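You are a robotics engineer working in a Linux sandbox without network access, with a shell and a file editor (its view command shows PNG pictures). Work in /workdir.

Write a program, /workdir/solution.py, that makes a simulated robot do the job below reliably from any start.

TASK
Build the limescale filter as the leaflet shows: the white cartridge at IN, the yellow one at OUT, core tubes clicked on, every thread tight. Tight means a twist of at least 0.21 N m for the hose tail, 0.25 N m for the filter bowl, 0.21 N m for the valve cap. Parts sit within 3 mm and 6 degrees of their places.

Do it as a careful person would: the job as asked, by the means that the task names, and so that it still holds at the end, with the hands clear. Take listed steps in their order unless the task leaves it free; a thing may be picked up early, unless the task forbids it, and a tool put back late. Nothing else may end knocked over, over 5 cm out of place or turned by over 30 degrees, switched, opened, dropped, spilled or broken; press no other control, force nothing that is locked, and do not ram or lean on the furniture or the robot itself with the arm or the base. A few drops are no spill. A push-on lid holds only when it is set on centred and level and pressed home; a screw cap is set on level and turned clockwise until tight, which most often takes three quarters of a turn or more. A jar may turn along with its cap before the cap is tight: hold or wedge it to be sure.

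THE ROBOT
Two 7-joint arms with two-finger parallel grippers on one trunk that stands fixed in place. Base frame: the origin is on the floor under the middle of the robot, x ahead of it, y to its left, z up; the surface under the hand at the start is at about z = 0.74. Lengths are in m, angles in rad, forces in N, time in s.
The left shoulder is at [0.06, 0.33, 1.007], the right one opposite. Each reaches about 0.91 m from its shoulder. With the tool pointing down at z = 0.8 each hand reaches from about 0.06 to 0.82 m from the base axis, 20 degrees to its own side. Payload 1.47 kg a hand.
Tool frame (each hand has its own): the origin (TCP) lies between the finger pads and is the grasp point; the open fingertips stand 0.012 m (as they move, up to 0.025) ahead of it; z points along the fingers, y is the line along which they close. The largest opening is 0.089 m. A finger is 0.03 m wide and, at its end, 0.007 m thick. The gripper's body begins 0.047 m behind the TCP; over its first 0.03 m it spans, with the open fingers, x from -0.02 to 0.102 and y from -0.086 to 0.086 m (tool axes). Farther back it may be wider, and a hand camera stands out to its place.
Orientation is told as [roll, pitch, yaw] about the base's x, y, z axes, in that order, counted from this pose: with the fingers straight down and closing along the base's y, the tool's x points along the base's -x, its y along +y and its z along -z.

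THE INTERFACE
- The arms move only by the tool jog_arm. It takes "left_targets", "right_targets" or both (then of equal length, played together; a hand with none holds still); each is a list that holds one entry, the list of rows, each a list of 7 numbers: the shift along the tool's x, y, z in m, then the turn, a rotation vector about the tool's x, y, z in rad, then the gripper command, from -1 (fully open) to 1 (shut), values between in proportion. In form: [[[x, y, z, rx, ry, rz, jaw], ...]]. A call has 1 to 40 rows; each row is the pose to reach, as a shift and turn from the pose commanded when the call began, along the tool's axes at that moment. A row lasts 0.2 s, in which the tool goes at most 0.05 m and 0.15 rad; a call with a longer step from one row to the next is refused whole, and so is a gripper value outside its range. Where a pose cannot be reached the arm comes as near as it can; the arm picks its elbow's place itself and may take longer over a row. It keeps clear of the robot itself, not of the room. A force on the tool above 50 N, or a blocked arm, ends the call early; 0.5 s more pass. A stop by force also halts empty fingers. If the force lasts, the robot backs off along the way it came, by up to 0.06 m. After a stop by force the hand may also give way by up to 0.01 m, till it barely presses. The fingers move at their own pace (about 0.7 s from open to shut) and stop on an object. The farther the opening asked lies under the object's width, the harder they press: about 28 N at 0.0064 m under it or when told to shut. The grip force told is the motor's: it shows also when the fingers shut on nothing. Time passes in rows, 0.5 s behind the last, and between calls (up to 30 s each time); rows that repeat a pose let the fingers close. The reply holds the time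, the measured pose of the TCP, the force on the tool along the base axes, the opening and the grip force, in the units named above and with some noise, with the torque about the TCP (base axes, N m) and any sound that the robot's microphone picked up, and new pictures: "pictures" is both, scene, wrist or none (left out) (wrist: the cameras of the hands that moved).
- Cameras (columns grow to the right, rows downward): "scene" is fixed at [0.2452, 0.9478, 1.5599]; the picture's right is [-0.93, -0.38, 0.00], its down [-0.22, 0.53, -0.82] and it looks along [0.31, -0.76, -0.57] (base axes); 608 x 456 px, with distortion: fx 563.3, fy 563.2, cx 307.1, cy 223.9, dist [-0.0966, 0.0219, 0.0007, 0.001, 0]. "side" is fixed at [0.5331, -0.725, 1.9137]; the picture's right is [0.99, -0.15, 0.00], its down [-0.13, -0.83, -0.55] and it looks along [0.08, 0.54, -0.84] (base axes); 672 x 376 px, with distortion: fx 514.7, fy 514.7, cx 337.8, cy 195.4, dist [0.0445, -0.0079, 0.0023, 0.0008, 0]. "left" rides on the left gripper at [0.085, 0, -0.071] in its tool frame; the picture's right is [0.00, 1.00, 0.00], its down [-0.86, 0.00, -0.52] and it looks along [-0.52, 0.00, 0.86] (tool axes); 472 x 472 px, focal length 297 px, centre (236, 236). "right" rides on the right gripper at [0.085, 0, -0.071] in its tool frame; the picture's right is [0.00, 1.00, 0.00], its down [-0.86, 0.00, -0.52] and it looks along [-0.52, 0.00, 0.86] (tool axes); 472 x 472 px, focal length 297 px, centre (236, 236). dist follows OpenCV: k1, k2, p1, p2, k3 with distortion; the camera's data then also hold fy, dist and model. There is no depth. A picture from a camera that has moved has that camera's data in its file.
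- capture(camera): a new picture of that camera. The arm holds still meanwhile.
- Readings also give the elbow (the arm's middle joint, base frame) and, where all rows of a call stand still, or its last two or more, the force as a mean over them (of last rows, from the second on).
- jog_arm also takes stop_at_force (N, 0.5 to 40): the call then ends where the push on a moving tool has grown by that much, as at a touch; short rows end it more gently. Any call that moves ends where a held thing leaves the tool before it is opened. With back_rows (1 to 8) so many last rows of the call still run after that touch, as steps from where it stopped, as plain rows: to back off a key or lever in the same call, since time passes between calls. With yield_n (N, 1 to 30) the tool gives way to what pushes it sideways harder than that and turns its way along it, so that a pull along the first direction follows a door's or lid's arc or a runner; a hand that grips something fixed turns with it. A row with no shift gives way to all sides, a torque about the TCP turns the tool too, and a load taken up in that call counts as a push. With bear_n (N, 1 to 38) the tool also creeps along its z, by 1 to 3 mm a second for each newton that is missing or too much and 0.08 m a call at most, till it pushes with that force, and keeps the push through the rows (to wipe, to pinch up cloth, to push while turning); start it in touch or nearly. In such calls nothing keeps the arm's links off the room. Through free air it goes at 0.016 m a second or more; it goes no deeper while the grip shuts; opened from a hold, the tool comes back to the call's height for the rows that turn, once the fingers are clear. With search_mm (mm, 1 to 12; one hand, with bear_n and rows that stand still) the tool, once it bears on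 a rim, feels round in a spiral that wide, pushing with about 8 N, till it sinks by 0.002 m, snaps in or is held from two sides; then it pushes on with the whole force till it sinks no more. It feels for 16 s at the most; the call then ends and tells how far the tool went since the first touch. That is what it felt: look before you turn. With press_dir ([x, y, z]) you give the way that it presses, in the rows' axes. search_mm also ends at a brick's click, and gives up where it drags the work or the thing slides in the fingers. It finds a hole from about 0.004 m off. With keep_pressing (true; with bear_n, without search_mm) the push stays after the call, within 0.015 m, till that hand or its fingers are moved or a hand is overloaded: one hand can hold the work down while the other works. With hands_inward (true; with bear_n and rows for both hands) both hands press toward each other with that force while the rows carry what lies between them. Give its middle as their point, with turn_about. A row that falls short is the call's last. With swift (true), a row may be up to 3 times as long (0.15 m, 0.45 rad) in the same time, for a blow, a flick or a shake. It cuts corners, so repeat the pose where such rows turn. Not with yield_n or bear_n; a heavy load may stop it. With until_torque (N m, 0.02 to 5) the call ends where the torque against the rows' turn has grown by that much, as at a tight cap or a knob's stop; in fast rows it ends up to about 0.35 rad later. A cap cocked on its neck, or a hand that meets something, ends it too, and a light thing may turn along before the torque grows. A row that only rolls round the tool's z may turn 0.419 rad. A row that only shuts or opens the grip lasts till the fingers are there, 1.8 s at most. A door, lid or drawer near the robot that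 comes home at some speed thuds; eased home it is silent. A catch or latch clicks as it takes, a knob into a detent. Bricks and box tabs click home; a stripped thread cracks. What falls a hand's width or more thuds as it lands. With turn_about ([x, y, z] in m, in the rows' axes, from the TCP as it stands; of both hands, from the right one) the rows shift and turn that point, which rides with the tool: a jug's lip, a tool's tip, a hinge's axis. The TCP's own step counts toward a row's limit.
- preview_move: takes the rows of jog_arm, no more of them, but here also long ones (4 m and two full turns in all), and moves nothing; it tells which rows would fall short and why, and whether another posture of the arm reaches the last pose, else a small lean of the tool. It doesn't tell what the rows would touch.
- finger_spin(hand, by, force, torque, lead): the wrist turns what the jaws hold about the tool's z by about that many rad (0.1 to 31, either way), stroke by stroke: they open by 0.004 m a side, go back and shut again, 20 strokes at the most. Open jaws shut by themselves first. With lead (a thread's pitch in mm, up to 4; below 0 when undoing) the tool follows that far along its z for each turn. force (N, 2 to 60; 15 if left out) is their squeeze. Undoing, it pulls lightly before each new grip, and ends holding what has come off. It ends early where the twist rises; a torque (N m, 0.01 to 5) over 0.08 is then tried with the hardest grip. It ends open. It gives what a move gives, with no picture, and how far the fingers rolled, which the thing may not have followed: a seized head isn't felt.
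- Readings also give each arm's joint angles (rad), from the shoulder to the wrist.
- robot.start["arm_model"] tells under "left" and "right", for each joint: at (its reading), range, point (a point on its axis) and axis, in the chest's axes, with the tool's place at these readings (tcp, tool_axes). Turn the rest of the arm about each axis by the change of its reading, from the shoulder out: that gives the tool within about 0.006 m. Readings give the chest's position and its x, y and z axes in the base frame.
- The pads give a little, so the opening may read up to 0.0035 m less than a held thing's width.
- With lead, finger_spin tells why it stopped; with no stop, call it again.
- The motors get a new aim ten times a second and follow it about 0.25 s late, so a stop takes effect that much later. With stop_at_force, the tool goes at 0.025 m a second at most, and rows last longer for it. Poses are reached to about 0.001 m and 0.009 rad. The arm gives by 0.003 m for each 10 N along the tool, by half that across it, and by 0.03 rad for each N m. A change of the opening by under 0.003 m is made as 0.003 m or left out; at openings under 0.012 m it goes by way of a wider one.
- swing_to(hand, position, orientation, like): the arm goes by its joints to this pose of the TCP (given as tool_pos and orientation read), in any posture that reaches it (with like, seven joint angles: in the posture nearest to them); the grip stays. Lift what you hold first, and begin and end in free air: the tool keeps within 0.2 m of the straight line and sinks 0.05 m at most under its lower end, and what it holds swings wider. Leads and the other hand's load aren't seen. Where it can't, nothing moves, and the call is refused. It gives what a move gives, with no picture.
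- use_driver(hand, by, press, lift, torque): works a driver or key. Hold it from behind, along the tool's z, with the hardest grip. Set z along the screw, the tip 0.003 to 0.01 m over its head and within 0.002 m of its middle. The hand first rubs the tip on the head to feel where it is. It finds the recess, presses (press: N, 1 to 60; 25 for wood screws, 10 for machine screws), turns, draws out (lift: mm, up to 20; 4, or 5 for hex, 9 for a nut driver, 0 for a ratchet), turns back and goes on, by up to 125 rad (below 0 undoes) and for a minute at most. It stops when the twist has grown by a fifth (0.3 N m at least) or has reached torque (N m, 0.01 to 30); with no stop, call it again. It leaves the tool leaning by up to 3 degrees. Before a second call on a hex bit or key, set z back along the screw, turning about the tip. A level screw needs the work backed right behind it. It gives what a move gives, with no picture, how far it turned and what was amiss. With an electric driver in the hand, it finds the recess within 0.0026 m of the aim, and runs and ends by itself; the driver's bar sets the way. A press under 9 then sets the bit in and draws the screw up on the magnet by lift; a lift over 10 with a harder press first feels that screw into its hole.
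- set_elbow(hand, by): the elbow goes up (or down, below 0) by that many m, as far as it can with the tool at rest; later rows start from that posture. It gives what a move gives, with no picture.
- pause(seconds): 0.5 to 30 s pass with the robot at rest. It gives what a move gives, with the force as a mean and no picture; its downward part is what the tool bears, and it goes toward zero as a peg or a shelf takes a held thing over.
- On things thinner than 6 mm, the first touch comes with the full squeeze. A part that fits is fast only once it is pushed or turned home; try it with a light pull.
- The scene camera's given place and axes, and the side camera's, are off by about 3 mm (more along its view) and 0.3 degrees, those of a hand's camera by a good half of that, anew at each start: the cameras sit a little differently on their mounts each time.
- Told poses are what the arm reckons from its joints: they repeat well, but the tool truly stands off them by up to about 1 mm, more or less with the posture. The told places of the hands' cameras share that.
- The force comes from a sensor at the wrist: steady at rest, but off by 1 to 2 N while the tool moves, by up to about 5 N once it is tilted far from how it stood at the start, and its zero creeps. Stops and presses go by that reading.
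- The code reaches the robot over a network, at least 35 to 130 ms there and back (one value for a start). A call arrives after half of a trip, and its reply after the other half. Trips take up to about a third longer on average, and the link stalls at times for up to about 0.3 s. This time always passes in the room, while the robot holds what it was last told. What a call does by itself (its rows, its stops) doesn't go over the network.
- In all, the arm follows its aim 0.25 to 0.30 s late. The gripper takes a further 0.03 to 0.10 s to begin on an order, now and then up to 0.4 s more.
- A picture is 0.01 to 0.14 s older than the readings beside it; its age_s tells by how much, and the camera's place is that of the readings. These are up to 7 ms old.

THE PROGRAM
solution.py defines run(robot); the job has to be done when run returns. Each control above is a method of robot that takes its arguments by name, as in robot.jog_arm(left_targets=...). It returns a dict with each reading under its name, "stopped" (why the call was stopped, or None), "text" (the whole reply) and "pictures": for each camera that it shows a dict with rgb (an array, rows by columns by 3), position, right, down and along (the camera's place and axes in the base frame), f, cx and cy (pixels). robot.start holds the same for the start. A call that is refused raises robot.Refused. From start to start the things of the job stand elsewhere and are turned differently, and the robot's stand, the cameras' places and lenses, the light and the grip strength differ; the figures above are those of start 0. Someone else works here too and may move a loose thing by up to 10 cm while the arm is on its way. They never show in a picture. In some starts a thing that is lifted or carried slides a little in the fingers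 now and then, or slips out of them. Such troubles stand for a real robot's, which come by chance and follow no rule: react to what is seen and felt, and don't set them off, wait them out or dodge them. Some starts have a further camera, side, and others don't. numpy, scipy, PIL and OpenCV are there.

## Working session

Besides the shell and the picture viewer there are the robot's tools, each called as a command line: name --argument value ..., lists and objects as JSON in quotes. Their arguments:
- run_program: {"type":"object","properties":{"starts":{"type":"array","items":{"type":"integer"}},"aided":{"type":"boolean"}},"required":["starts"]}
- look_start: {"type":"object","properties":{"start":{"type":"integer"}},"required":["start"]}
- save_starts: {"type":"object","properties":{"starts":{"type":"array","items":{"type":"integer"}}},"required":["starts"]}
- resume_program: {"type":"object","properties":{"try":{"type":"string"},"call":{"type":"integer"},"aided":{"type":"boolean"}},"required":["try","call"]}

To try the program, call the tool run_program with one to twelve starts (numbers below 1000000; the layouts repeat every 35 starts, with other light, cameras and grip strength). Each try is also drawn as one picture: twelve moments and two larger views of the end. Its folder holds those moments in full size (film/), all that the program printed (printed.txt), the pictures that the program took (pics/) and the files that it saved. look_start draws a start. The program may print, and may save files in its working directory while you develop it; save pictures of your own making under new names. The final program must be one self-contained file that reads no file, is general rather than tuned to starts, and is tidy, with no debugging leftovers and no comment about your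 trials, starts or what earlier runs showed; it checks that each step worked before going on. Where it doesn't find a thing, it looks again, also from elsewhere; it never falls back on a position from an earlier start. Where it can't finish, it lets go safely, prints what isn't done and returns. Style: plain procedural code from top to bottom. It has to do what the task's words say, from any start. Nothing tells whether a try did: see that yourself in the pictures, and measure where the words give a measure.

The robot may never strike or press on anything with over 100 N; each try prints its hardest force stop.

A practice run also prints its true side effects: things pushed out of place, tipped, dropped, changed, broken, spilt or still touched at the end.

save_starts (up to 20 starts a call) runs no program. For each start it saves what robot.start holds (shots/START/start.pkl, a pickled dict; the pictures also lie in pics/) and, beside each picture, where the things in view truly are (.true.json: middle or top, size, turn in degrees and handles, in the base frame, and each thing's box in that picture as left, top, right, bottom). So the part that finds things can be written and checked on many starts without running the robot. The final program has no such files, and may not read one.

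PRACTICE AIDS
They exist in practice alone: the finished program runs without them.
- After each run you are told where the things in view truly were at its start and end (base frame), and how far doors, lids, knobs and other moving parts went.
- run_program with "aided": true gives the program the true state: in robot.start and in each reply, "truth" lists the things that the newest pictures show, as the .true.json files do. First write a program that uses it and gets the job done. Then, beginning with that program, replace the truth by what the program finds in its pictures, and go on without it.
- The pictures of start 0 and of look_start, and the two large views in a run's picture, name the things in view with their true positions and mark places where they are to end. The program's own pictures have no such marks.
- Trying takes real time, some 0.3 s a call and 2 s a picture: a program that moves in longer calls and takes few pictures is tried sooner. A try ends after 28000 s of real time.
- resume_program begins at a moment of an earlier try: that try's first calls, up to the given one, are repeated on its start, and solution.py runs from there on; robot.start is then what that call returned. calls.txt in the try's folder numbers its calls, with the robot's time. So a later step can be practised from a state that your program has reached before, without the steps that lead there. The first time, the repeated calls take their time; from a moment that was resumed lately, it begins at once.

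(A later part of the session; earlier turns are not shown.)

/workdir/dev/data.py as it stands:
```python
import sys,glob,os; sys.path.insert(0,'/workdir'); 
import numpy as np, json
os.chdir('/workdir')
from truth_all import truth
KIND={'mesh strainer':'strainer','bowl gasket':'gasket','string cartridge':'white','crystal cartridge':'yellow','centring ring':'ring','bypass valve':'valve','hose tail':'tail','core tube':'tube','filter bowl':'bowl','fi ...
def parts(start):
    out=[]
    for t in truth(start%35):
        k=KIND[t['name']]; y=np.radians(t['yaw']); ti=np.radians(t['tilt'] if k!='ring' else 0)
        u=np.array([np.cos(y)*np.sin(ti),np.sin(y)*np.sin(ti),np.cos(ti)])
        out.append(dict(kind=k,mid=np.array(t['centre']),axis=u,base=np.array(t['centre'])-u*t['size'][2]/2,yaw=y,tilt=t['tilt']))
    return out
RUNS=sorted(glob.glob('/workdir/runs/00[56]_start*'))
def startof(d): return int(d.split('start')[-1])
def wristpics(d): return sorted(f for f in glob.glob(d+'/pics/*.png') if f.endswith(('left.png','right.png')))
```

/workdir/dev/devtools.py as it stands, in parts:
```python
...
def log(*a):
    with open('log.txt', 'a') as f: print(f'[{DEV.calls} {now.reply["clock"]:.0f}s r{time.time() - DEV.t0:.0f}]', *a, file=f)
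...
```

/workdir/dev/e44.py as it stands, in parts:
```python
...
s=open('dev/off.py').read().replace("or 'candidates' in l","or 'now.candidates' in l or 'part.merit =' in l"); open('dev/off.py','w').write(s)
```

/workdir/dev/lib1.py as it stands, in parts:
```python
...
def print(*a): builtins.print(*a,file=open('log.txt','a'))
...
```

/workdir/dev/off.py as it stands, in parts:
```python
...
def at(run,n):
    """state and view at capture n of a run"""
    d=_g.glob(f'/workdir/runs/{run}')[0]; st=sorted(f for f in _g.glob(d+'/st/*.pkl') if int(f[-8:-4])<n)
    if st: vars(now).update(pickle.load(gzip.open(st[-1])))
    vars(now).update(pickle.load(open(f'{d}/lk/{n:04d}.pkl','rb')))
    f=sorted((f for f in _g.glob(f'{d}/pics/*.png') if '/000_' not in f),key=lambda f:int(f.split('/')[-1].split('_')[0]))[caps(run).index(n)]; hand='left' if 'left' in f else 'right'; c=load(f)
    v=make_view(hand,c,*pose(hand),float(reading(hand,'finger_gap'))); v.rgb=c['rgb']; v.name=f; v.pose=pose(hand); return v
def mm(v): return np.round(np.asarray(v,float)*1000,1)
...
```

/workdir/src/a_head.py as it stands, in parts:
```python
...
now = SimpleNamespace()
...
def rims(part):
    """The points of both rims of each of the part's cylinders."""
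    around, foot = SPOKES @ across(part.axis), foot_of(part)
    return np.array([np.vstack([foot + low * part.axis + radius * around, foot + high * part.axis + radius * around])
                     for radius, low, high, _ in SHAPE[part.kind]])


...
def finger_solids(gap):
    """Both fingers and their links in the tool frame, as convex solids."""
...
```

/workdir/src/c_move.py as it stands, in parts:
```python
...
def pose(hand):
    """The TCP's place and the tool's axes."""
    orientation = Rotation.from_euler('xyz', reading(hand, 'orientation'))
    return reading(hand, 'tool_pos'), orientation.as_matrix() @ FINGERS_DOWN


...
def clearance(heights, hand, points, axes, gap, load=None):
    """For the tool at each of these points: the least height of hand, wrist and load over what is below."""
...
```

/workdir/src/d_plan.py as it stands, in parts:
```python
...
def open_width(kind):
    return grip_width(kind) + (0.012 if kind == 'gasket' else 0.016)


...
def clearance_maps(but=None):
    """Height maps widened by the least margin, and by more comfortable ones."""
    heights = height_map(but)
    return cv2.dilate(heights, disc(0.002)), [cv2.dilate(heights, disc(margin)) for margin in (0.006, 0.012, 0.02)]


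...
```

View /workdir/pics/m.png

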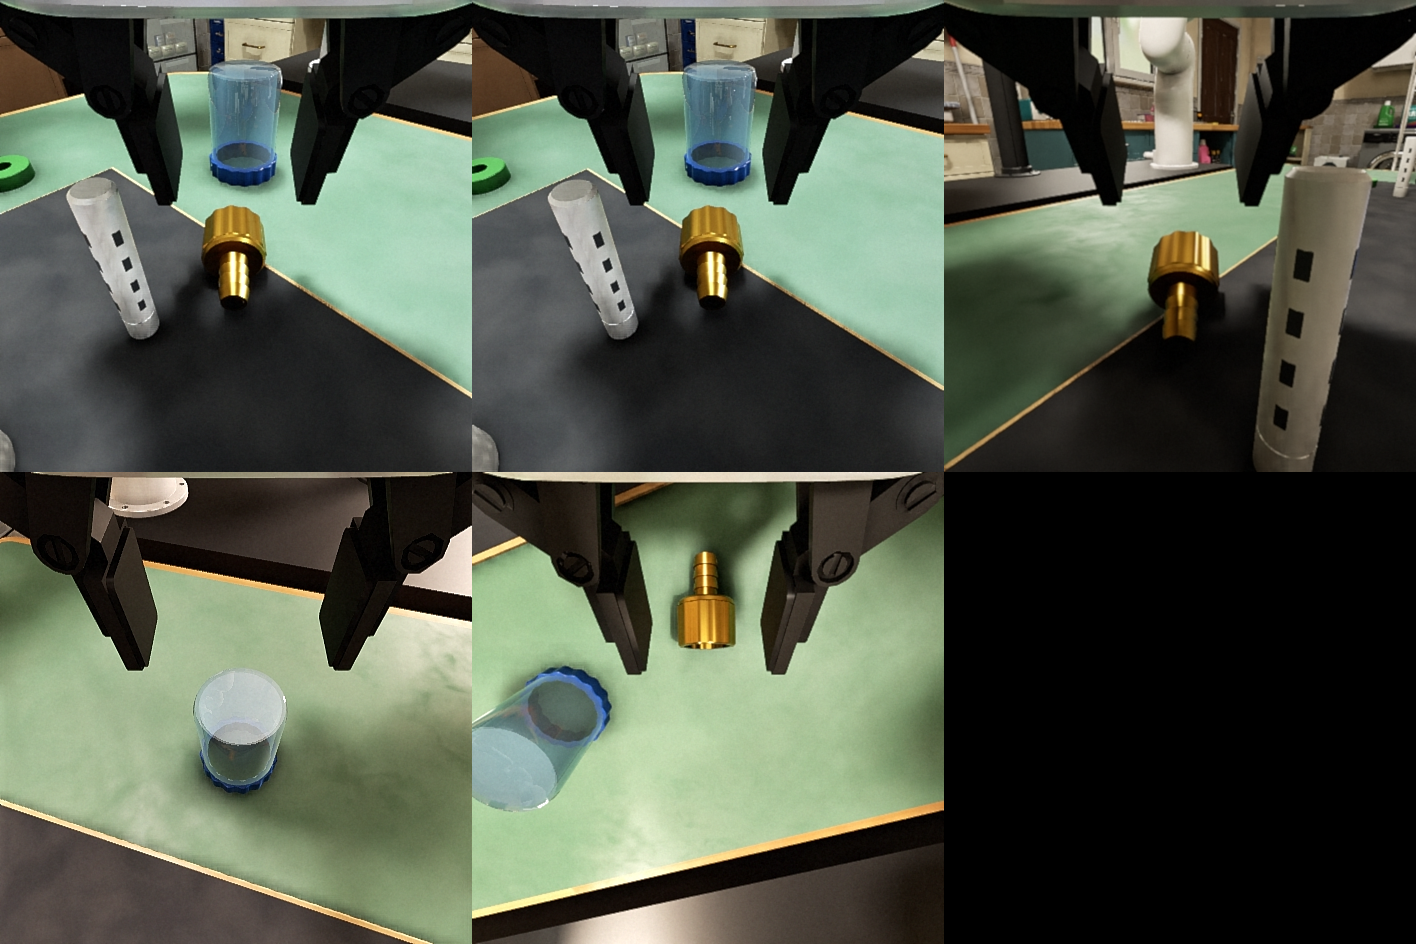

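```bash
cd /workdir; cat > dev/t44.py <<'EOF'
from off import *
import re
for r,n,tcp,yl in (('032_start289',257,[505.4,-170.1,777.8],None),('032_start289',277,[506.9,-170.8,776.4],None),('032_start296',217,[498.9,-203.2,778.5],None),('031_start250',225,[430.6,-73.8,768.],None)):
    v=at(r,n); hand=v.hand; p,axes=pose(hand); point=np.array(tcp)/1000
    part=min(now.loose,key=lambda q:np.linalg.norm(q.middle-point))
    L=open(f'/workdir/runs/{r}/log.txt').read()
    m=re.search(r'\[%d .*again .* -> tai\((.*?),(.*?),(.*?) '%n,L); d=np.array(m.groups(),float)/1000-part.middle
    maps=clearance_maps(part); gap=open_width('tail')
    print(r,n,'clearance planned',mm(clearance(maps[0],hand,point,axes,gap)),'after again',mm(clearance(maps[0],hand,point+d,axes,gap)),'roomy',[mm(clearance(h,hand,point,axes,gap)) for h in maps[1]],'d',mm(d@axes))
    for o in now.loose:
        if o is not part and np.linalg.norm(o.middle-point)<0.13:
            top=(rims(o).reshape(-1,3)); top=top[top[:,2]>top[:,2].max()-0.002]
            loc=(top-point-d)@axes; print('   ',o.kind,'top in tool frame',mm(loc.min(0)),mm(loc.max(0)))
    print([ (mm(s.min(0)),mm(s.max(0))) for s in finger_solids(gap)[::2]])
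EOF
cd dev; python3 t44.py
```

```text
032_start289 257 clearance planned 1.8 after again 2.0 roomy [np.float64(-40.2), np.float64(-55.6), np.float64(-72.8)] d [ 0.2  3.4 -0.3]
    tube top in tool frame [  7.   31.8 -51.6] [ 20.4  45.7 -47.7]
    white cartridge top in tool frame [ 56.7  68.5 -60.7] [ 89.4 102.7 -51. ]
    bowl top in tool frame [-158.2  -37.2  -10.6] [-108.4   14.7    4.2]
[(array([-14.5,  23.6, -17. ]), array([14.5, 37.6, 23. ])), (array([-14.,  12., -60.]), array([ 14. ,  65.6, -15. ]))]
032_start289 277 clearance planned 0.2 after again -56.1 roomy [np.float64(-41.1), np.float64(-56.5), np.float64(-74.0)] d [ 4.4  0.3 -1.7]
    tube top in tool frame [  2.2  33.8 -51. ] [ 15.6  47.7 -47. ]
    white cartridge top in tool frame [ 52.2  70.1 -59.5] [ 85.  104.3 -49.9]
    bowl top in tool frame [-163.4  -34.7  -10.6] [-113.7   17.2    4.1]
[(array([-14.5,  23.6, -17. ]), array([14.5, 37.6, 23. ])), (array([-14.,  12., -60.]), array([ 14. ,  65.6, -15. ]))]
032_start296 217 clearance planned 2.0 after again 2.8 roomy [np.float64(2.0), np.float64(-26.5), np.float64(-26.5)] d [-2.3 -0.4  0.8]
    tube top in tool frame [ 14.7 -31.8 -76.7] [ 25.4 -17.9 -67.7]
[(array([-14.5,  23.6, -17. ]), array([14.5, 37.6, 23. ])), (array([-14.,  12., -60.]), array([ 14. ,  65.6, -15. ]))]
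031_start250 225 clearance planned 1.0 after again 1.1 roomy [np.float64(-43.5), np.float64(-43.5), np.float64(-43.6)] d [1.9 0.1 2.6]
    bowl top in tool frame [67.3 71.8  8.9] [ 96.  123.8  52.3]
[(array([-14.5,  23.6, -17. ]), array([14.5, 37.6, 23. ])), (array([-14.,  12., -60.]), array([ 14. ,  65.6, -15. ]))]
```

```bash
cd /workdir; for s in 280 296 309; do echo == $s; grep -n "did not get" -B6 -A7 runs/032_start$s/log.txt | cut -c1-200; done
```

```text
== 280
283-[589 1206s r2910]    search the right tool went since the first touch: [0.0026, -0.0013, -0.058] | [-5.1 -5.8  5.6] [-0.1 -0.4  0.2]
284-[592 1209s r2923]    head 0.45 [-0.1 -3.7  0. ] [-0.1 -0.1  0. ] yaw 4.6902
285-[596 1212s r2938]    nudge [-1.7 -5.5  2.6] [ 0.1 -0.5  2.3] [-0.2  0.2  0. ] [-0.3  0.3 -0.1] [-0.3  0.3  0. ]
286-[597 1214s r2945]    lower gate 0.7965 [-0.3  0.3 -3.5] [-0.1 -0.2 -2.9] True [0.1 0.2 0.3] [-0.02 -0.02 -0.01]
287-[598 1216s r2953]    pushed  [-1.  -0.8 -2.6] [-2.  -0.6  7.8]
288-[599 1232s r3050]    search the right tool went since the first touch: [-0.0003, 0.0019, -0.0055] [-3.5 -2.6  2.7] [-0.9 -0.8  6.9]
289:[603 1238s r3074] TROUBLE the right hand did not get where it was sent
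290-[604 1239s r3076] ===== fit bowl OUT neck
291-[607 1241s r3080]    head 0.75 [ 0.5 -3.1  0. ] [ 0.  -0.1  0. ] yaw 4.7177
292-[609 1306s r3296]    spin fingers rolled: 18.675 | strokes: 7 z 854.2 0.0644 2.66
293-[610 1326s r3366]    spin fingers rolled: 0.192 | strokes: 2 | stopped: the twist at the wrist rose to the torque asked for z 854.6 0.0644 -0.009
294-[618 1336s r3401]    tighten zero -0.010 0.42 0.41 [-4.7 -0.2  9.8] z 852.3
295-[619 1338s r3413]    eased [0.5 2.6 1.9]
296-[622 1340s r3419]    head 0.75 [1.6 0.1 0. ] [0. 0. 0.] yaw 4.7202
== 296
231-[532 1106s r2668]    nudge [  2.1  -1.2 -10.1] [ 0.4  0.7 -1.4] [-0.2 -0.9  0.8] [-0.3  0.3  1. ] [-0.   0.2  0.1]
232-[533 1107s r2673]    lower gate 0.857 [-0.   0.2 -3.4] [ -0.3   0.  -53.4] True [-1.1 -0.3 -1.1] [ 0.09 -0.16 -0.01]
233-[534 1109s r2679]    pushed  [  0.3   0.1 -36.7] [-1.2 -0.5 -1.3]
234-[535 1109s r2748]    NOTE the right tool went since the first touch: [-0.0032, -0.0016, -0.0044] | stopped in row 2 (right hand): it sank and bears again, or is held from two sides; the commanded 
235-[535 1124s r2748]    search the right tool went since the first touch: [-0.0032, -0.0016, -0.0044] [2.7 0.4 9.4] [-1.4  0.  -0.4]
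236-[538 1126s r2762]    head 0.56 [-2.5 -0.1  0. ] [-0.  0.  0.] yaw 4.7069
237:[539 1127s r2767] TROUBLE the right hand did not get where it was sent
238-[541 1128s r2771] put [407.8 212.2 807.7] [ 2.36 -0.   -0.  ]
239-[543 1135s r2784]    touched True [ 0.3  0.  -0.2]
240-[546 1137s r2789]    again bow(408.3,211.9,779.5) -> bow(408.0,211.9,779.5) 1.09
241-[557 1154s r2817] found bow(407.1,213.6,779.3 m1.03) missing []
242-[557 1154s r2817] ===== fit bowl OUT neck
243-[558 1157s r2819]    elbow left [-0.62 -0.53  0.82  2.36  0.41  1.19 -0.1 ] [-0.37 -0.43  0.62  2.37  0.27  1.14  0.02]
244-[560 1160s r2825] grip bow(407.1,213.6,779.3 m1.03) right merit 3.00 [407.1 213.6 807.1] [-2.5 -0.   0. ] [ 0.   0.  27.8] [-0. -0. -1.]
== 309
77-[199 366s r859] grip tai(493.3,-99.4,762.6 t91 y-87 m1.00) left merit 3.67 [ 490.6 -102.2  776.5] [ 1.67  0.55 -0.15] [ 5.   0.  13.6] [ 0.87  0.   -0.5 ]
78-[201 371s r867]    again tai(493.3,-99.4,762.6 t91 y-87 m1.00) -> tai(496.2,-100.6,762.2 t88 y-87) 0.86
79-[205 378s r881]    closed 0.0312 [-0.3  0.1 -0.8]
80-[207 379s r888]    preview left hand would fall short: row 9, 10 (row 9: the arm would meet the other arm; short by 0.007 m and 0.087 rad; another posture of the arm reaches the last pose)
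81-[208 379s r889] put [ 394.1 -241.7  767.9] [-2.75  0.38 -0.93]
82-[210 389s r907]    touched True [0.5 0.  0.8]
83:[212 391s r910] TROUBLE the left hand did not get where it was sent
84-[213 392s r911] ===== fit tail IN port
85-[214 392s r915]    preview left hand would fall short: row 1, 2, 3, 4, 5, 6, 7, 8, 9, 10, 11 (row 1: the arm would meet the other arm; short by 0.038 m and 0.0 rad; another posture of the arm reach
86-[215 392s r915]    preview left hand would fall short: row 1, 2, 3, 4, 5, 6, 7, 8, 9, 10, 11, 12, 13, 14 (row 1: the arm would meet the other arm; short by 0.038 m and 0.0 rad; another posture of t
87-[216 392s r918]    preview left hand would fall short: row 1, 2, 3, 4, 5, 6, 7, 8, 9, 10, 11, 12, 13, 14 (row 1: the arm would meet the other arm; short by 0.077 m and 0.0 rad; another posture of t
88-[217 392s r919]    preview left hand would fall short: row 1, 2, 3, 4, 5, 6, 7, 8, 9, 10, 11, 12, 13, 14 (row 1: the arm would meet the other arm; short by 0.038 m and 0.0 rad; another posture of t
89-[218 392s r924]    preview left hand would fall short: row 1, 2, 3, 4, 5, 6, 7, 8, 9, 10, 11 (row 1: the arm would meet the other arm; short by 0.077 m and 0.105 rad; another posture of the arm rea
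90-[219 392s r927]    preview left hand would fall short: row 1, 2, 3, 4, 5, 6, 7, 8, 9, 10, 11, 12, 13, 14 (row 1: the arm would meet the other arm; short by 0.038 m and 0.0 rad; another posture of t
--
120-[249 392s r1035]    preview left hand would fall short: row 1, 2, 3, 4, 5, 6, 7, 8, 9, 10, 11, 12, 13, 14, 15 (row 1: the arm would meet the other arm; short by 0.018 m and 0.0 rad; another postur
121-[250 392s r1039]    preview left hand would fall short: row 1, 2, 3, 4, 5, 6, 7, 8, 9, 10, 11, 12, 13, 14 (row 1: the arm would meet the other arm; short by 0.018 m and 0.0 rad; another posture of
122-[251 392s r1041]    preview left hand would fall short: row 1, 2, 3, 4, 5, 6, 7, 8, 9, 10, 11, 12, 13 (row 1: the arm would meet the other arm; short by 0.021 m and 0.105 rad; another posture of t
123-[252 392s r1044]    preview left hand would fall short: row 1, 2, 3, 4, 5, 6, 7, 8, 9, 10, 11, 12 (row 1: the arm would meet the other arm; short by 0.021 m and 0.122 rad; another posture of the a
124-[253 392s r1046]    preview left hand would fall short: row 1, 2, 3, 4, 5, 6, 7, 8, 9, 10, 11, 12 (row 1: the arm would meet the other arm; short by 0.018 m and 0.0 rad; another posture of the arm
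125-[254 392s r1048]    preview left hand would fall short: row 1, 2, 3, 4, 5, 6, 7, 8, 9, 10, 11, 12, 13 (row 1: the arm would meet the other arm; short by 0.038 m and 0.0 rad; another posture of the
126:[255 409s r1051] TROUBLE the left hand did not get where it was sent
127-[260 418s r1063]    swing left [ 1.99  1.78 -1.6   1.16  0.78  1.24  1.43] [ 1.04  0.26  0.    1.6   0.    1.29 -2.14] 
128-[261 420s r1065]    swing right [-1.1   0.37  0.9   1.6  -0.3   1.32 -1.94] [-0.36  0.25  0.01  1.61 -0.    1.28 -2.14] 
129-[261 420s r1065] ===== fit tail IN port
130-[262 420s r1066] grip tai(413.6,-146.7,764.5) left merit 3.00 [ 413.6 -146.7  771.6] [ 0.9 -0.   0. ] [0.  0.  7.1] [-0. -0. -1.]
131-[264 423s r1071]    near tail 0.0 1.0
132-[264 423s r1071] TROUBLE the tail has been moved
133-[267 427s r1077]    swing left [ 1.    0.42 -0.08  1.48  0.04  1.24 -1.33] [ 0.9   0.25  0.04  1.61 -0.01  1.28 -2.13] 
```

```bash
cd /workdir; for s in 294; do echo == $s; grep -n "keep its" -B9 -A6 runs/032_start$s/log.txt | cut -c1-170; done; echo == 299; awk '/===== fit tube IN neck/{f=1} /===== fit white/{f=0} f' runs/032_start299/log.txt | cut -c1-170 | head -90
```

```text
== 294
11-[48 73s r150]    confirm str(521.9,185.7,758.4 m0.78) -> str(523.2,187.4,758.4) 1.07 3
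12-[48 73s r150] ===== stand_bowls_up
13-[49 75s r153]    elbow left [ 1.09  0.09 -0.82  2.01  0.08  1.07  0.21] [ 1.09  0.09 -0.82  2.01  0.08  1.07  0.2 ]
14-[51 79s r160] grip bow(725.1,-146.0,773.4 t91 y140 m1.15) right merit 4.43 [ 716.7 -136.3  783.4] [ 2.51 -0.56 -0.42] [ 3.5  0.  15.8] [-0.79  0.   -0.61]
15-[54 85s r173]    again bow(725.1,-146.0,773.4 t91 y140 m1.15) -> bow(718.0,-134.9,773.4 t90 y138) 0.47
16-[55 85s r175] grip bow(718.0,-134.9,773.4 t90 y138 m1.15) right merit 4.27 [ 713.9 -131.2  788.2] [-0.73 -0.26 -0.29] [ 0.5  0.  15.8] [ 0.92  0.   -0.38]
17-[58 93s r187]    again bow(718.0,-134.9,773.4 t90 y138 m1.15) -> bow(711.3,-125.7,773.2 t91 y134) 0.75
18-[59 93s r189] grip bow(711.3,-125.7,773.2 t91 y134 m1.15) right merit 3.78 [ 706.7 -117.4  785.9] [ 2.41 -0.6  -0.36] [-1.   0.  15.8] [-0.79  0.   -0.61]
19-[62 100s r202]    again bow(711.3,-125.7,773.2 t91 y134 m1.15) -> bow(707.3,-120.9,771.5 t91 y131) 1.12
20:[62 100s r202] TROUBLE the bowl does not keep its place
21-[72 113s r225] found bow(707.5,-120.0,774.2 t92 y131 m1.18) missing []
22-[72 113s r225] ===== stand_bowls_up
23-[73 113s r229] grip bow(707.5,-120.0,774.2 t92 y131 m1.18) right merit 4.02 [ 699.9 -108.3  783.1] [ 2.35 -0.63 -0.32] [ 5.   0.  15.8] [-0.79  0.   -0.61]
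24-[76 123s r243]    again bow(707.5,-120.0,774.2 t92 y131 m1.18) -> bow(708.9,-122.8,772.6 t97 y131) 1.13
25-[79 131s r258]    closed 0.0516 [-0.2 -0.3 -0.3]
26-[81 132s r261] put [404.3 -99.  795.2] [-1.18 -0.86 -0.36]
--
60-[151 225s r455]    head 0.68 [-0.8 -0.1  0. ] [-0.1  0.   0. ] yaw 4.7049
61-[151 225s r456]    seated strainer [ 0.5 -0.5 -1. ] 0.66 [0.39 0.99]
62-[151 225s r456] ===== fit cap valve port
63-[154 234s r469] grip cap(456.2,113.2,754.1 t88 y-180 m1.02) right merit 4.43 [441.4 113.1 770.3] [ 0.01  0.   -0.49] [-5.5  0.  21.3] [ 0.87  0.   -0.5 ]
64-[156 239s r477]    again cap(456.2,113.2,754.1 t88 y-180 m1.02) -> cap(457.3,113.6,754.1 t99 y-0) 0.87
65-[158 245s r486] grip cap(457.3,113.6,754.1 t99 y-0 m1.02) left merit 3.49 [470.5 113.6 771. ] [3.14 0.   0.54] [-2.5  0.  21.3] [ 0.92  0.   -0.38]
66-[160 249s r493]    again cap(457.3,113.6,754.1 t99 y-0 m1.02) -> cap(457.8,114.7,753.9 t86 y-180) 0.75
67-[162 255s r501] grip cap(457.8,114.7,753.9 t86 y-180 m1.02) right merit 4.48 [443.6 114.6 770.7] [ 0.    0.   -0.45] [-5.5  0.  21.3] [ 0.87  0.   -0.5 ]
68-[164 260s r511]    again cap(457.8,114.7,753.9 t86 y-180 m1.02) -> cap(455.1,113.3,754.0 t93 y2) 0.98
69:[164 260s r511] TROUBLE the cap does not keep its place
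70-[175 277s r539] found cap(455.6,114.1,754.0 t90 y1 m1.16) missing []
71-[175 277s r539] ===== fit cap valve port
72-[176 277s r541] grip cap(455.6,114.1,754.0 t90 y1 m1.16) left merit 3.96 [466.1 114.3 772.7] [-3.12 -0.01  0.39] [-2.5  0.  21.3] [ 0.92  0.   -0.38]
73-[178 280s r545]    again cap(455.6,114.1,754.0 t90 y1 m1.16) -> cap(457.3,114.7,753.9 t97 y-179) 0.94
74-[180 285s r550] grip cap(457.3,114.7,753.9 t97 y-179 m1.16) right merit 3.84 [444.6 114.3 771.2] [ 0.03  0.01 -0.51] [-2.5  0.  21.3] [ 0.92  0.   -0.38]
75-[182 290s r559]    again cap(457.3,114.7,753.9 t97 y-179 m1.16) -> cap(454.4,113.5,753.8 t93 y-179) 0.79
== 299
[402 810s r1910] ===== fit tube IN neck
[403 810s r1911] grip tub(554.0,345.9,784.2 m1.27) left merit 3.00 [554.  345.9 816.7] [-2.81  0.   -0.  ] [ 0.   0.  32.5] [-0. -0. -1.]
[405 814s r1916]    again tub(554.0,345.9,784.2 m1.27) -> tub(554.4,346.6,784.2) 1.2
[410 823s r1929]    closed 0.014 [0.3 0.2 0.3]
[414 826s r1937]    slide [-0.   0.1 -0.4] [ 0.009  0.002 -1.   ] [0.94 0.7  0.66 0.65 0.68]
[414 826s r1937]    head 0.73 [0.1 0.5 0. ] [0.  0.2 0. ] yaw 4.7117
[418 830s r1944]    nudge [-1.7  0.3 -9.4] [ 1.  -0.4  0.1] [-0.7  0.4 -0.2] [-0.  -0.8  0.1] [0.7 0.8 0.1]
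[419 832s r1949]    lower gate 0.7935 [ 0.7  0.8 -3.4] [-0.6 -0.2  0.3] True [0.5 0.9 0.7] [-0.17  0.08  0.02]
[420 832s r1958]    NOTE heard: snap
[420 834s r1958]    press 20 heard: snap -0.3
[421 836s r1965]    eased [ 3.2 -0.5  1.3]
[424 839s r1970]    head 0.77 [-0.1 -0.5  0. ] [0.1 0.3 0. ] yaw 4.7119
[424 839s r1970]    seated tube [-0.  -0.1 -0.2] 0.94 [0.59 1.  ]
[424 839s r1970] ===== fit tube OUT neck
[425 839s r1971] grip tub(556.2,-82.8,784.3 m1.02) left merit 3.00 [556.2 -82.8 816.8] [ 1.34  0.   -0.  ] [ 0.   0.  32.5] [-0. -0. -1.]
[427 844s r1978]    again tub(556.2,-82.8,784.3 m1.02) -> tub(554.3,-83.6,784.3) 1.35
[430 851s r1989]    closed 0.014 [-0.2  0.   0.4]
[433 852s r1998]    NOTE stopped in row 5 (left hand): the held thing left the tool; the commanded pose is now the measured one
[433 854s r1998] TROUBLE the part slipped out of the fingers
[443 866s r2018] found tub(559.1,22.7,754.1 t90 y-90 m1.26) missing []
[443 866s r2018] ===== fit tube OUT neck
[445 872s r2027] grip tub(559.1,22.7,754.1 t90 y-90 m1.26) right merit 1.64 [558.9  43.4 773.9] [-1.56 -0.01 -0.  ] [-20.5   0.   20. ] [-1.  0. -0.]
[447 876s r2035]    again tub(559.1,22.7,754.1 t90 y-90 m1.26) -> tub(560.4,24.0,754.2 t89 y91) 1.08
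[449 882s r2044] grip tub(560.4,24.0,754.2 t89 y91 m1.26) left merit 1.52 [560.4  27.1 775.7] [1.58 0.02 0.  ] [ 3.5  0.  21.5] [-1.  0. -0.]
[451 886s r2051]    again tub(560.4,24.0,754.2 t89 y91 m1.26) -> tub(559.1,22.6,754.2 t89 y-90) 1.31
[453 891s r2059] grip tub(559.1,22.6,754.2 t89 y-90 m1.26) right merit 1.51 [559.2  18.1 775.7] [-1.56 -0.02 -0.  ] [ 5.   0.  21.5] [-1.  0. -0.]
[455 897s r2066]    again tub(559.1,22.6,754.2 t89 y-90 m1.26) -> tub(560.6,23.7,754.2 t89 y91) 1.19
[455 897s r2066] TROUBLE the tube does not keep its place
[457 901s r2073]    swing left [-0.93  0.3   0.68  1.62 -0.2   1.29 -2.01] [-0.36  0.25  0.02  1.61 -0.    1.28 -2.14] 
[459 905s r2078]    swing right [ 0.65  0.5  -0.05  1.36  0.01  1.3  -0.98] [ 0.55  0.25  0.07  1.61 -0.02  1.28 -2.13] 
[469 920s r2102] found tub(559.1,22.6,754.1 t90 y-89 m1.33) missing []
[469 920s r2102] ===== fit tube OUT neck
[470 920s r2104] grip tub(559.1,22.6,754.1 t90 y-89 m1.33) left merit 1.56 [559.1  24.3 775.6] [ 1.58 -0.13 -0.  ] [-1.   0.  21.5] [0.99 0.   0.13]
[472 925s r2110]    again tub(559.1,22.6,754.1 t90 y-89 m1.33) -> tub(559.0,22.4,754.1 t90 y-90) 1.31
[475 931s r2118]    closed 0.0136 [-0.4 -0.1 -1.1]
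[477 932s r2123] put [409.5   5.5 769.4] [ 0.79 -0.09  0.09]
[479 937s r2133]    touched True [ 0.4 -0.3 -0.1]
[482 939s r2138]    again tub(408.3,3.7,746.9 t90 y-135) -> tub(407.3,3.6,746.9 t90 y-135) 1.22
[483 939s r2139] grip tub(407.3,3.6,746.9 t90 y-135) left merit 2.16 [407.    3.3 766.8] [-2.36 -0.    0.  ] [ 0.5  0.  20. ] [-1.  0. -0.]
[486 946s r2150]    again tub(407.3,3.6,746.9 t90 y-135) -> tub(407.2,3.7,746.9 t89 y45) 1.28
[487 946s r2151] grip tub(407.2,3.7,746.9 t89 y45) left merit 2.15 [407.3   3.9 766.9] [ 0.78  0.01 -0.01] [ 0.5  0.  20. ] [-1.  0. -0.]
[490 954s r2162]    again tub(407.2,3.7,746.9 t89 y45) -> tub(407.3,3.3,746.9 t90 y-135) 1.2
[491 954s r2163] grip tub(407.3,3.3,746.9 t90 y-135) left merit 2.16 [407.    3.  766.9] [-2.36 -0.    0.  ] [ 0.5  0.  20. ] [-1.  0. -0.]
[494 962s r2174]    again tub(407.3,3.3,746.9 t90 y-135) -> tub(407.0,3.8,746.9 t91 y-135) 1.24
[497 968s r2182]    closed 0.014 [0.3 0.2 0.4]
[499 969s r2185] put [407.9   3.9 766.6] [ 0.79  0.02 -0.02]
[502 979s r2202]    touched True [-0.1  0.1 -0.3]
[505 982s r2207]    again tub(407.9,4.1,746.7 t90 y45) -> tub(404.4,7.6,746.7 t86 y-135) 1.24
[506 982s r2208] grip tub(404.4,7.6,746.7 t86 y-135) left merit 2.09 [399.4   2.6 767.2] [ 0.79 -0.05  0.05] [-8.5  0.  20. ] [ 1.  0. -0.]
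[508 984s r2210]    again tub(404.4,7.6,746.7 t86 y-135) -> tub(402.1,5.0,746.7 t91 y-135) 1.21
[511 989s r2217]    closed 0.014 [-0.1 -0.   0. ]
[513 990s r2220] put [ 4.035e+02 -5.000e-01  7.677e+02] [ 0.79 -0.07  0.07]
[515 994s r2226]    touched True [-0.3 -0.2 -0.9]
[518 996s r2231]    again tub(407.8,3.8,746.2 t90 y-135) -> tub(409.3,6.6,746.1 t85 y-135) 1.21
[519 996s r2232] grip tub(409.3,6.6,746.1 t85 y-135) left merit 2.00 [409.3   6.6 767.6] [-2.36  0.03 -0.03] [-1.   0.  21.5] [-0.99  0.   -0.13]
[522 1004s r2243]    again tub(409.3,6.6,746.1 t85 y-135) -> tub(406.8,4.2,746.1 t90 y-135) 1.3
[525 1010s r2250]    closed 0.014 [-0.3  0.2 -0.2]
[527 1011s r2252] put [408.1   4.1 768.7] [ 0.79 -0.03  0.03]
[530 1021s r2270]    touched True [ 0.6  0.2 -0.7]
[533 1023s r2275]    again tub(408.6,4.2,746.3 t90 y45) -> tub(408.9,3.9,746.3 t86 y-135) 1.26
[534 1023s r2276] grip tub(408.9,3.9,746.3 t86 y-135) left merit 2.00 [408.8   3.8 767.8] [-2.35  0.04 -0.04] [-1.   0.  21.5] [-0.99  0.   -0.13]
[537 1031s r2286]    again tub(408.9,3.9,746.3 t86 y-135) -> tub(406.6,2.1,746.3 t88 y-135) 1.21
[541 1038s r2295]    closed 0.0136 [ 0.4 -0.1  0.5]
[543 1039s r2298] put [408.3   4.3 768.1] [ 0.79 -0.06  0.06]
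[546 1049s r2316]    touched True [-0.4 -0.6  1.3]
[549 1052s r2322]    again tub(407.7,3.4,748.3 t90 y45) -> tub(404.9,4.0,748.3 t85 y-135) 1.23
[550 1052s r2324] grip tub(404.9,4.0,748.3 t85 y-135) left merit 2.12 [405.8   4.9 768.2] [-2.36 -0.06  0.06] [ 0.5  0.  20. ] [-1.  0. -0.]
[553 1060s r2334]    again tub(404.9,4.0,748.3 t85 y-135) -> tub(405.2,4.5,748.3 t91 y-135) 1.22
[556 1066s r2341]    closed 0.014 [ 0.1 -0.1  0. ]
[558 1067s r2344] put [409.    5.  766.9] [-2.36 -0.07  0.07]
[560 1070s r2350]    touched True [ 0.3 -1.   1.3]
[563 1073s r2354]    again tub(408.4,3.0,748.3 t90 y-135) -> tub(408.0,3.7,748.2 t92 y-135) 1.3
[563 1073s r2354] TROUBLE the tube could not be stood up
[566 1081s r2362]    swing left [0.54 0.03 0.17 2.   0.1  1.12 1.45] [ 0.71  0.25  0.04  1.61 -0.    1.28 -2.14] 
[567 1082s r2364]    swing right [ 0.02  0.27 -0.43  1.61  0.11  1.29 -2.22] [-0.35  0.25  0.    1.61  0.    1.28 -2.14] 
[567 1082s r2364] ===== fit tube OUT neck
[568 1082s r2364] grip tub(408.0,3.7,748.2 t92 y-135) left merit 3.32 [412.5   8.2 770.3] [ 0.79  0.39 -0.39] [17.   0.  15.5] [ 0.87  0.   -0.5 ]
[570 1085s r2369]    again tub(408.0,3.7,748.2 t92 y-135) -> tub(406.8,1.9,748.0 t89 y-135) 1.04
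[573 1091s r2377]    closed 0.014 [0.1 0.3 0.5]
[575 1092s r2381] put [423.4  19.4 771.5] [ 0.79 -0.7   0.7 ]
[577 1099s r2393]    touched True [0.3 0.1 2.5]
[580 1102s r2397]    again tub(408.6,4.0,777.5) -> tub(409.1,4.9,777.5) 1.04
[581 1102s r2398] grip tub(409.1,4.9,777.5) left merit 3.00 [409.1   4.9 809.9] [ 1.42 -0.    0.  ] [ 0.   0.  32.5] [-0. -0. -1.]
[583 1105s r2404]    again tub(409.1,4.9,777.5) -> tub(408.5,4.5,777.4) 1.02
[587 1113s r2416]    closed 0.014 [-0.1 -0.4  0.2]
[591 1117s r2425]    slide [-0.   0.7 -0.1] [ 0.009 -0.001 -1.   ] [0.84 0.71 0.67 0.67 0.67]
[591 1117s r2425]    head 0.87 [ 0.7 -0.6  0. ] [-0.   0.1  0. ] yaw 4.7169
[595 1121s r2432]    nudge [-0.4 -1.3 -8.7] [0.5 0.5 0.1] [ 0.3  0.4 -0.3] [-0.4 -1.2 -0.4] [ 0.4  0.6 -0.1]
[596 1123s r2438]    lower gate 0.7935 [ 0.4  0.6 -3.6] [-0.8 -0.2 -0. ] True [0.6 0.7 1.6] [-0.19  0.05  0.02]
[597 1123s r2446]    NOTE heard: snap
```

```bash
cd /workdir; sed -n 420,600p src/b_see.py; awk '/===== fit cap valve/{f=1} /===== fit tail/{f=0} f' runs/032_start294/log.txt | cut -c1-170 | tail -22;  sed -n 272,289p runs/032_start280/log.txt | cut -c1-200
```

```text
    tilts = [np.pi / 2] + [1.92] * (kind == 'tail')
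    return [UP, -UP][:ends] + [direction(yaw, tilt) for yaw in np.arange(8 * ends) * np.pi / 8 for tilt in tilts]


def colour_match(kind, views, height):
    """For each cell, how well the views agree on the kind's first colour at this height, over about its width."""
    radius, _, _, colour = SHAPE[kind][0]
    outer = disc(radius + 0.008).astype(np.float32)
    distance = CELL * np.hypot(*(np.indices(outer.shape) - len(outer) // 2))
    inner = ((distance <= radius) & (distance >= (kind == 'gasket') * 0.022)).astype(np.float32)
    kernel = inner / inner.sum() - 1.2 * (outer - inner) / (outer - inner).sum()
    return cv2.filter2D(from_above(views, colour, height) ** 1.5, -1, kernel) * now.area


def peaks(match, count):
    cells = np.argwhere((match == cv2.dilate(match, disc(0.022))) & (match > 0.04))
    return sorted(map(tuple, cells), key=lambda cell: -match[cell])[:count]


def resting_seeds(kind, views, count):
    """Places where such a part may stand or lie on the floor."""
    radius, low, high, _ = SHAPE[kind][0]
    base = (TABLE + MAT) / 2
    heights = [0.014] if kind == 'gasket' else [0.8 * low + 0.2 * high, high]
    standing = np.mean([colour_match(kind, views, base + height) for height in heights], axis=0)
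    match = np.maximum(standing, colour_match(kind, views, base + min(radius, high)))
    return [CORNER + CELL * np.array(cell) for cell in peaks(match, count)]


def fallen_seeds(kind, views, count):
    """Points at any height where such a part may have come to rest."""
    heights = np.arange(MAT, 0.83, 0.008)
    matches = np.array([colour_match(kind, views, height) for height in heights])
    return [np.append(CORNER + CELL * np.array(cell), heights[matches[:, cell[0], cell[1]].argmax()])
            for cell in peaks(matches.max(axis=0), count)]


def open_at_top(part, views):
    """Whether the pictures show the dark opening of a cap or tube at the end that is taken for its top."""
    bore, around, evidence = BORES[part.kind][0], SPOKES @ across(part.axis), 0.0
    for view, end in product(views, (-1, 1)):
        centre = part.middle + end * part.axis * LENGTH[part.kind] / 2
        facing = end * unit(view.eye - centre) @ part.axis
        pixels = project(view, centre + np.array([0.6 * bore * around, (bore + RADIUS[part.kind]) / 2 * around]))
        if facing > 0.3 and is_free(view, pixels[1]).all():
            inside, wall = cv2.remap(view.image, pixels.astype(np.float32), None, cv2.INTER_LINEAR).mean(axis=2)
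            evidence += end * facing * (np.clip(1 - np.median(inside / (wall + 1)), 0, 0.5) - 0.2)
            now.ends = getattr(now, 'ends', []) + [(end, round(facing, 2), round(1 - np.median(inside / (wall + 1)), 2))]  #D
    return evidence > 0.03


def sharpen(part, views, free=False):
    """The part fitted to the edges, and its merit by colour and edges together; a free part is not on the floor."""
    uneven = free or np.ptp(now.floor[cells_of(part.middle + 1.3 * (rims(part) - part.middle))]) > 0.001
    tilt = 0.1 if free or 0.7 < tilt_of(part.axis) < 2.5 or (uneven and part.kind == 'ring') else 0.002
    part, share = fit_part(part, views, [0.002, 0.002, 0.001 if uneven else 0.0002], [tilt] * 3)
    if part.kind in ('cap', 'tube') and open_at_top(part, views):
        part, share = fit_part(new_part(part.kind, part.middle, -part.axis), views, [0.001, 0.001, 0.0001], [0.002] * 3)
    return part, likeness(part, views)[0] + 0.5 * share - 0.1 * (part.axis[2] < -0.7)


def resting_pose(kind, place, views, span):
    """The likeliest pose of such a part on the floor within span mm of the place, and its merit."""
    views, guesses = views_of(resting(kind, place, UP), views, 5), [((resting(kind, place, UP), 0.0), 0)]
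    for raised in (0, STICKS) if kind == 'gasket' else (0,):
        poses = scan([resting(kind, place, axis, raised) for axis in attitudes(kind)], views, span)[:4]
        if max(likeness(part, views)[0] for part in poses) > 0.15:
            poses = scan([resting(kind, part.middle, part.axis, raised) for part in poses], views, 6)[:3]
            guesses += [(sharpen(part, views), bonus) for part, bonus in zip(poses, (0.08, 0.03, 0))]
    return max(guesses, key=lambda guess: guess[0][1] + guess[1])[0]


def fallen_pose(kind, point, views):
    """The likeliest pose of such a part near the point in any attitude, and its merit, a little less for that."""
    _, low, high, _ = SHAPE[kind][0]
    views, guesses = views_of(new_part(kind, point), views, 4), [(new_part(kind, point), 0.0)]
    axes = [direction(2 * np.pi * step / count, ring * np.pi / 6)
            for ring, count in enumerate([1, 6, 12, 16, 12, 6, 1][:4 if kind in EITHER_WAY_UP else 7])
            for step in range(count)]

    def moved(part, changes):
        return new_part(kind, part.middle + changes[:3], part.axis + changes[3:] @ across(part.axis))

    poses = [new_part(kind, point + (LENGTH[kind] - low - high) / 2 * axis, axis) for axis in axes]
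    for part in scan(poses, views, 28)[:4]:
        if likeness(part, views)[0] > 0.1:
            changes, _ = climb(lambda changes: likeness(moved(part, changes), views)[0], np.zeros(5),
                               [0.005] * 3 + [0.2] * 2, 3)
            seen, merit = sharpen(moved(part, changes), views, free=True)
            guesses.append((seen, merit - 0.1 - 30 * max(TABLE - 0.002 - rims(seen)[..., 2].min(), 0)))
    return max(guesses, key=lambda guess: guess[1])


def overlap(one, other):
    """Whether two parts would take up the same room."""
    steps = np.linspace(-1, 1, 7)[:, None]
    spines = [part.middle + steps * max(LENGTH[part.kind] / 2 - RADIUS[part.kind], 0) * part.axis
              for part in (one, other)]
    distance = np.linalg.norm(spines[0][:, None] - spines[1], axis=2).min()
    return distance < max(RADIUS[one.kind], RADIUS[other.kind]) + 0.003


def solids_of(parts):
    return [solid for part in parts for solid in rims(part)]


def look_alikes(kind):
    """The pieces of the head that have colours like this kind's: its ports and the plate's rim, or all of it."""
    solids, (x0, x1, y0, y1) = head_solids(now.head), PLATE_SIDES
    strips = [box([x0, x1], [y0, BLOCK_SIDES[2]], [MAT]), box([x0, x1], [BLOCK_SIDES[3], y1], [MAT]),
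              box([x0, BLOCK_SIDES[0]], [y0, y1], [MAT]), box([BLOCK_SIDES[1], x1], [y0, y1], [MAT])]
    return {'warm': solids[2:5], 'white': [on_head(strip, now.head) for strip in strips],
            'glass': solids}.get(SHAPE[kind][0][3], [])


def doubt(part):
    """What speaks against a part here: that the place looked like it from the first, or else that it has toppled."""
    if now.first_views:
        return max(likeness(part, views_of(part, now.first_views, 4))[0] - 0.1, 0)
    return 0.25 * (LENGTH[part.kind] > 0.06 and part.kind != 'bowl' and tilt_of(part.axis) > 0.7)


def gap_under(part, heights):
    """How far the part would float over what could bear it."""
    ends = rims(part).reshape(-1, 2, len(SPOKES), 3)
    points = np.concatenate([ends, ends.mean(axis=1, keepdims=True)], axis=1)
    return (points[..., 2] - heights[cells_of(points)]).min()


def candidates(kind, views, known, count, fallen):
    """Poses and merits of so many things that may be parts of this kind, on the floor or fallen anywhere."""
    hide(views, head_solids(now.head) + solids_of(known))
    guesses = [resting_pose(kind, place, views, 28) for place in resting_seeds(kind, views, count)]
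    if fallen:
        hide(views, look_alikes(kind) + solids_of(known))
        guesses += [fallen_pose(kind, point, views) for point in fallen_seeds(kind, views, count)]
    heights = cv2.dilate(height_map() - now.clutter.astype(np.float32), disc(0.008))
    return [(part, merit - doubt(part) - ramp(gap_under(part, heights), 0.01, 0.03))
            for part, merit in guesses if merit > 0.5]


def search_parts(kinds, views, known, least, fallen):
    """Finds parts of the listed kinds, other than the known ones; the clear ones then make way for the rest."""
    missing, found = list(kinds), []
    for enough, count in (0.95, 2), (0.75, 4), (0.55, 8):
        guesses = [guess for kind in sorted(set(missing)) if enough >= least for guess in
                   candidates(kind, views, known + found, count * missing.count(kind), fallen and count > 2)]
        for part, merit in sorted(guesses, key=lambda guess: -guess[1]):
            if merit > enough and part.kind in missing and not any(overlap(part, other) for other in known + found):
                missing.remove(part.kind)
                found.append(part)
                part.sure = merit > 0.8 and len(views_of(part, views, 2)) == 2
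                part.merit = merit  #D
        now.candidates = getattr(now, 'candidates', []) + guesses  #D
    return found


def map_ground(views, solids):
    """Maps the bare table, the floor's height, where parts may be, and how high other things may rise."""
    hide(views, solids)
    table, mat = from_above(views, 'table', TABLE), from_above(views, 'mat', MAT)
    now.bare = cv2.morphologyEx((table > 0.4).astype(np.uint8), cv2.MORPH_OPEN, disc(0.006))
    top, board = np.zeros(GRID, np.uint8), np.zeros(GRID, np.uint8)
    fill(top, cv2.findNonZero(now.bare)[:, 0], 1)
    labels, _ = ndimage.label(cv2.morphologyEx(top * (mat > 0.5), cv2.MORPH_OPEN, disc(0.004)))
    dark = labels == np.bincount(labels[labels > 0]).argmax()
    fill(board, cv2.boxPoints(cv2.minAreaRect(cv2.findNonZero(dark.astype(np.uint8)))), 1)
    board = cv2.dilate(board, disc(0.004))
    now.floor = np.where(board, MAT, TABLE)
    now.bare[board > 0] = 0
    ground = board | now.bare
    now.inland = CELL * ndimage.distance_transform_edt(top)
    seen = from_above(views, 'any', TABLE) > 0.5
    unseen = ~seen & (now.inland > 0.03).any(axis=0)
    now.area = cv2.erode(top | unseen, disc(0.012)) * cv2.morphologyEx(ground | unseen, cv2.MORPH_CLOSE, disc(0.07))
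    other = top * (1 - ground) * seen
    other = cv2.dilate(cv2.morphologyEx(other, cv2.MORPH_OPEN, disc(0.024)), disc(0.016)) * other
    now.clutter = 2.5 * CELL * ndimage.distance_transform_edt(1 - ground) * other


[178 280s r545]    again cap(455.6,114.1,754.0 t90 y1 m1.16) -> cap(457.3,114.7,753.9 t97 y-179) 0.94
[180 285s r550] grip cap(457.3,114.7,753.9 t97 y-179 m1.16) right merit 3.84 [444.6 114.3 771.2] [ 0.03  0.01 -0.51] [-2.5  0.  21.3] [ 0.92  0.   -0.38]
[182 290s r559]    again cap(457.3,114.7,753.9 t97 y-179 m1.16) -> cap(454.4,113.5,753.8 t93 y-179) 0.79
[185 296s r568]    closed 0.0267 [0.  0.2 0.3]
[187 297s r573] put [ 414.4 -267.4  766.3] [-1.18  0.95  0.39]
[189 304s r589]    touched True [-1.   0.7  0.2]
[192 307s r593]    again cap(407.5,-252.0,752.5) -> cap(406.8,-251.1,752.5) 1.27
[194 310s r599] grip cap(406.8,-251.1,752.5) left merit 3.00 [ 406.8 -251.1  771.8] [ 1.18 -0.    0.  ] [ 0.   0.  19.3] [-0. -0. -1.]
[197 316s r608]    again cap(406.8,-251.1,752.5) -> cap(408.2,-251.2,752.5) 1.03
[200 322s r616]    closed 0.0281 [ 0.3 -0.  -0.9]
[204 327s r628]    slide [ 0.  -0.9  0.4] [-0.017 -0.    -1.   ] [1.05 0.81 0.54 0.49 0.46]
[204 327s r628]    head 0.66 [-0.6  0.1  0. ] [ 0.1 -0.1  0. ] yaw 4.7157
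[208 331s r636]    nudge [-0.5  1.2 -7.2] [ 0.2 -1.1  0.3] [-0.6 -0.2 -0.7] [ 0.6  0.3 -0.6] [-0.6 -0.1  0.4]
[209 333s r642]    lower gate 0.805 [-0.6 -0.1 -3.1] [-0.1  0.2 -5.5] True [-0.1  0.3  0.2] [-0.02  0.02 -0.01]
[210 335s r649]    pushed  [-0.3  0.2 -5.5] [-1.2  1.   6.6]
[211 335s r671]    NOTE the left tool went since the first touch: [-0.0024, 0.0001, -0.0058] | stopped in row 2 (left hand): it sank and bears again, or is held from two 
[211 340s r671]    search the left tool went since the first touch: [-0.0024, 0.0001, -0.0058] | [1.6 0.1 0.6] [0.2 0.3 0.3]
[216 407s r854]    spin fingers rolled: 18.151 | strokes: 7 z 815.4 0.0421 -2.915
[217 429s r913]    spin fingers rolled: 0.716 | strokes: 2 | stopped: the twist at the wrist rose to the torque asked for z 815.4 0.0416 0.089
[233 444s r975]    tighten zero -0.010 0.04 0.05 0.08 0.10 0.16 0.16 0.17 0.20 0.23 0.17 0.26 0.33 [-1.2 -0.3  6.3] z 812.8
[234 446s r985]    eased [ 3.1 -2.3  0.7]
[237 448s r994]    head 0.82 [0.7 0.3 0. ] [-0.  0.  0.] yaw 4.7132
[571 1171s r2821]    head 0.83 [-0.8  0.3  0. ] [0. 0. 0.] yaw 4.7150
[571 1171s r2821] ===== fit bowl OUT neck
[573 1176s r2827] grip bow(441.6,-238.1,779.5) right merit 3.00 [ 441.6 -238.1  807.3] [-2.77  0.   -0.  ] [ 0.   0.  27.8] [-0. -0. -1.]
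[575 1180s r2833]    again bow(441.6,-238.1,779.5) -> bow(442.2,-236.4,779.4) 0.96
[578 1187s r2843]    closed 0.052 [ 0.1 -0.2  0.1]
[582 1191s r2854]    slide [-0.1  1.4  1.9] [-0.009  0.    -1.   ] [1.29 1.17 0.97 0.74 0.62]
[582 1191s r2854]    head 0.46 [-1.3  0.1  0. ] [-0.3  0.1  0. ] yaw 4.6956
[586 1195s r2862]    nudge [-2.7 -0.4 -6.4] [-0.1  0.5 -0.6] [0.1 0.7 0.2] [0.1 0.7 0.2] [ 0.6 -0.2  0.2]
[587 1197s r2867]    lower gate 0.857 [ 0.6 -0.2 -3.3] [ -0.2   0.3 -52.1] True [-0.1 -0.2  0.2] [ 0.03 -0.01 -0.01]
[588 1198s r2876]    pushed  [ -0.8   0.1 -52.2] [-2.8 -1.2  7.4]
[589 1198s r2910]    NOTE the right tool went since the first touch: [0.0026, -0.0013, -0.058] | stopped in row 2 (right hand): it sank and bears again, or is held from two sides; the commanded pose i
[589 1206s r2910]    search the right tool went since the first touch: [0.0026, -0.0013, -0.058] | [-5.1 -5.8  5.6] [-0.1 -0.4  0.2]
[592 1209s r2923]    head 0.45 [-0.1 -3.7  0. ] [-0.1 -0.1  0. ] yaw 4.6902
[596 1212s r2938]    nudge [-1.7 -5.5  2.6] [ 0.1 -0.5  2.3] [-0.2  0.2  0. ] [-0.3  0.3 -0.1] [-0.3  0.3  0. ]
[597 1214s r2945]    lower gate 0.7965 [-0.3  0.3 -3.5] [-0.1 -0.2 -2.9] True [0.1 0.2 0.3] [-0.02 -0.02 -0.01]
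[598 1216s r2953]    pushed  [-1.  -0.8 -2.6] [-2.  -0.6  7.8]
[599 1232s r3050]    search the right tool went since the first touch: [-0.0003, 0.0019, -0.0055] [-3.5 -2.6  2.7] [-0.9 -0.8  6.9]
[603 1238s r3074] TROUBLE the right hand did not get where it was sent
```

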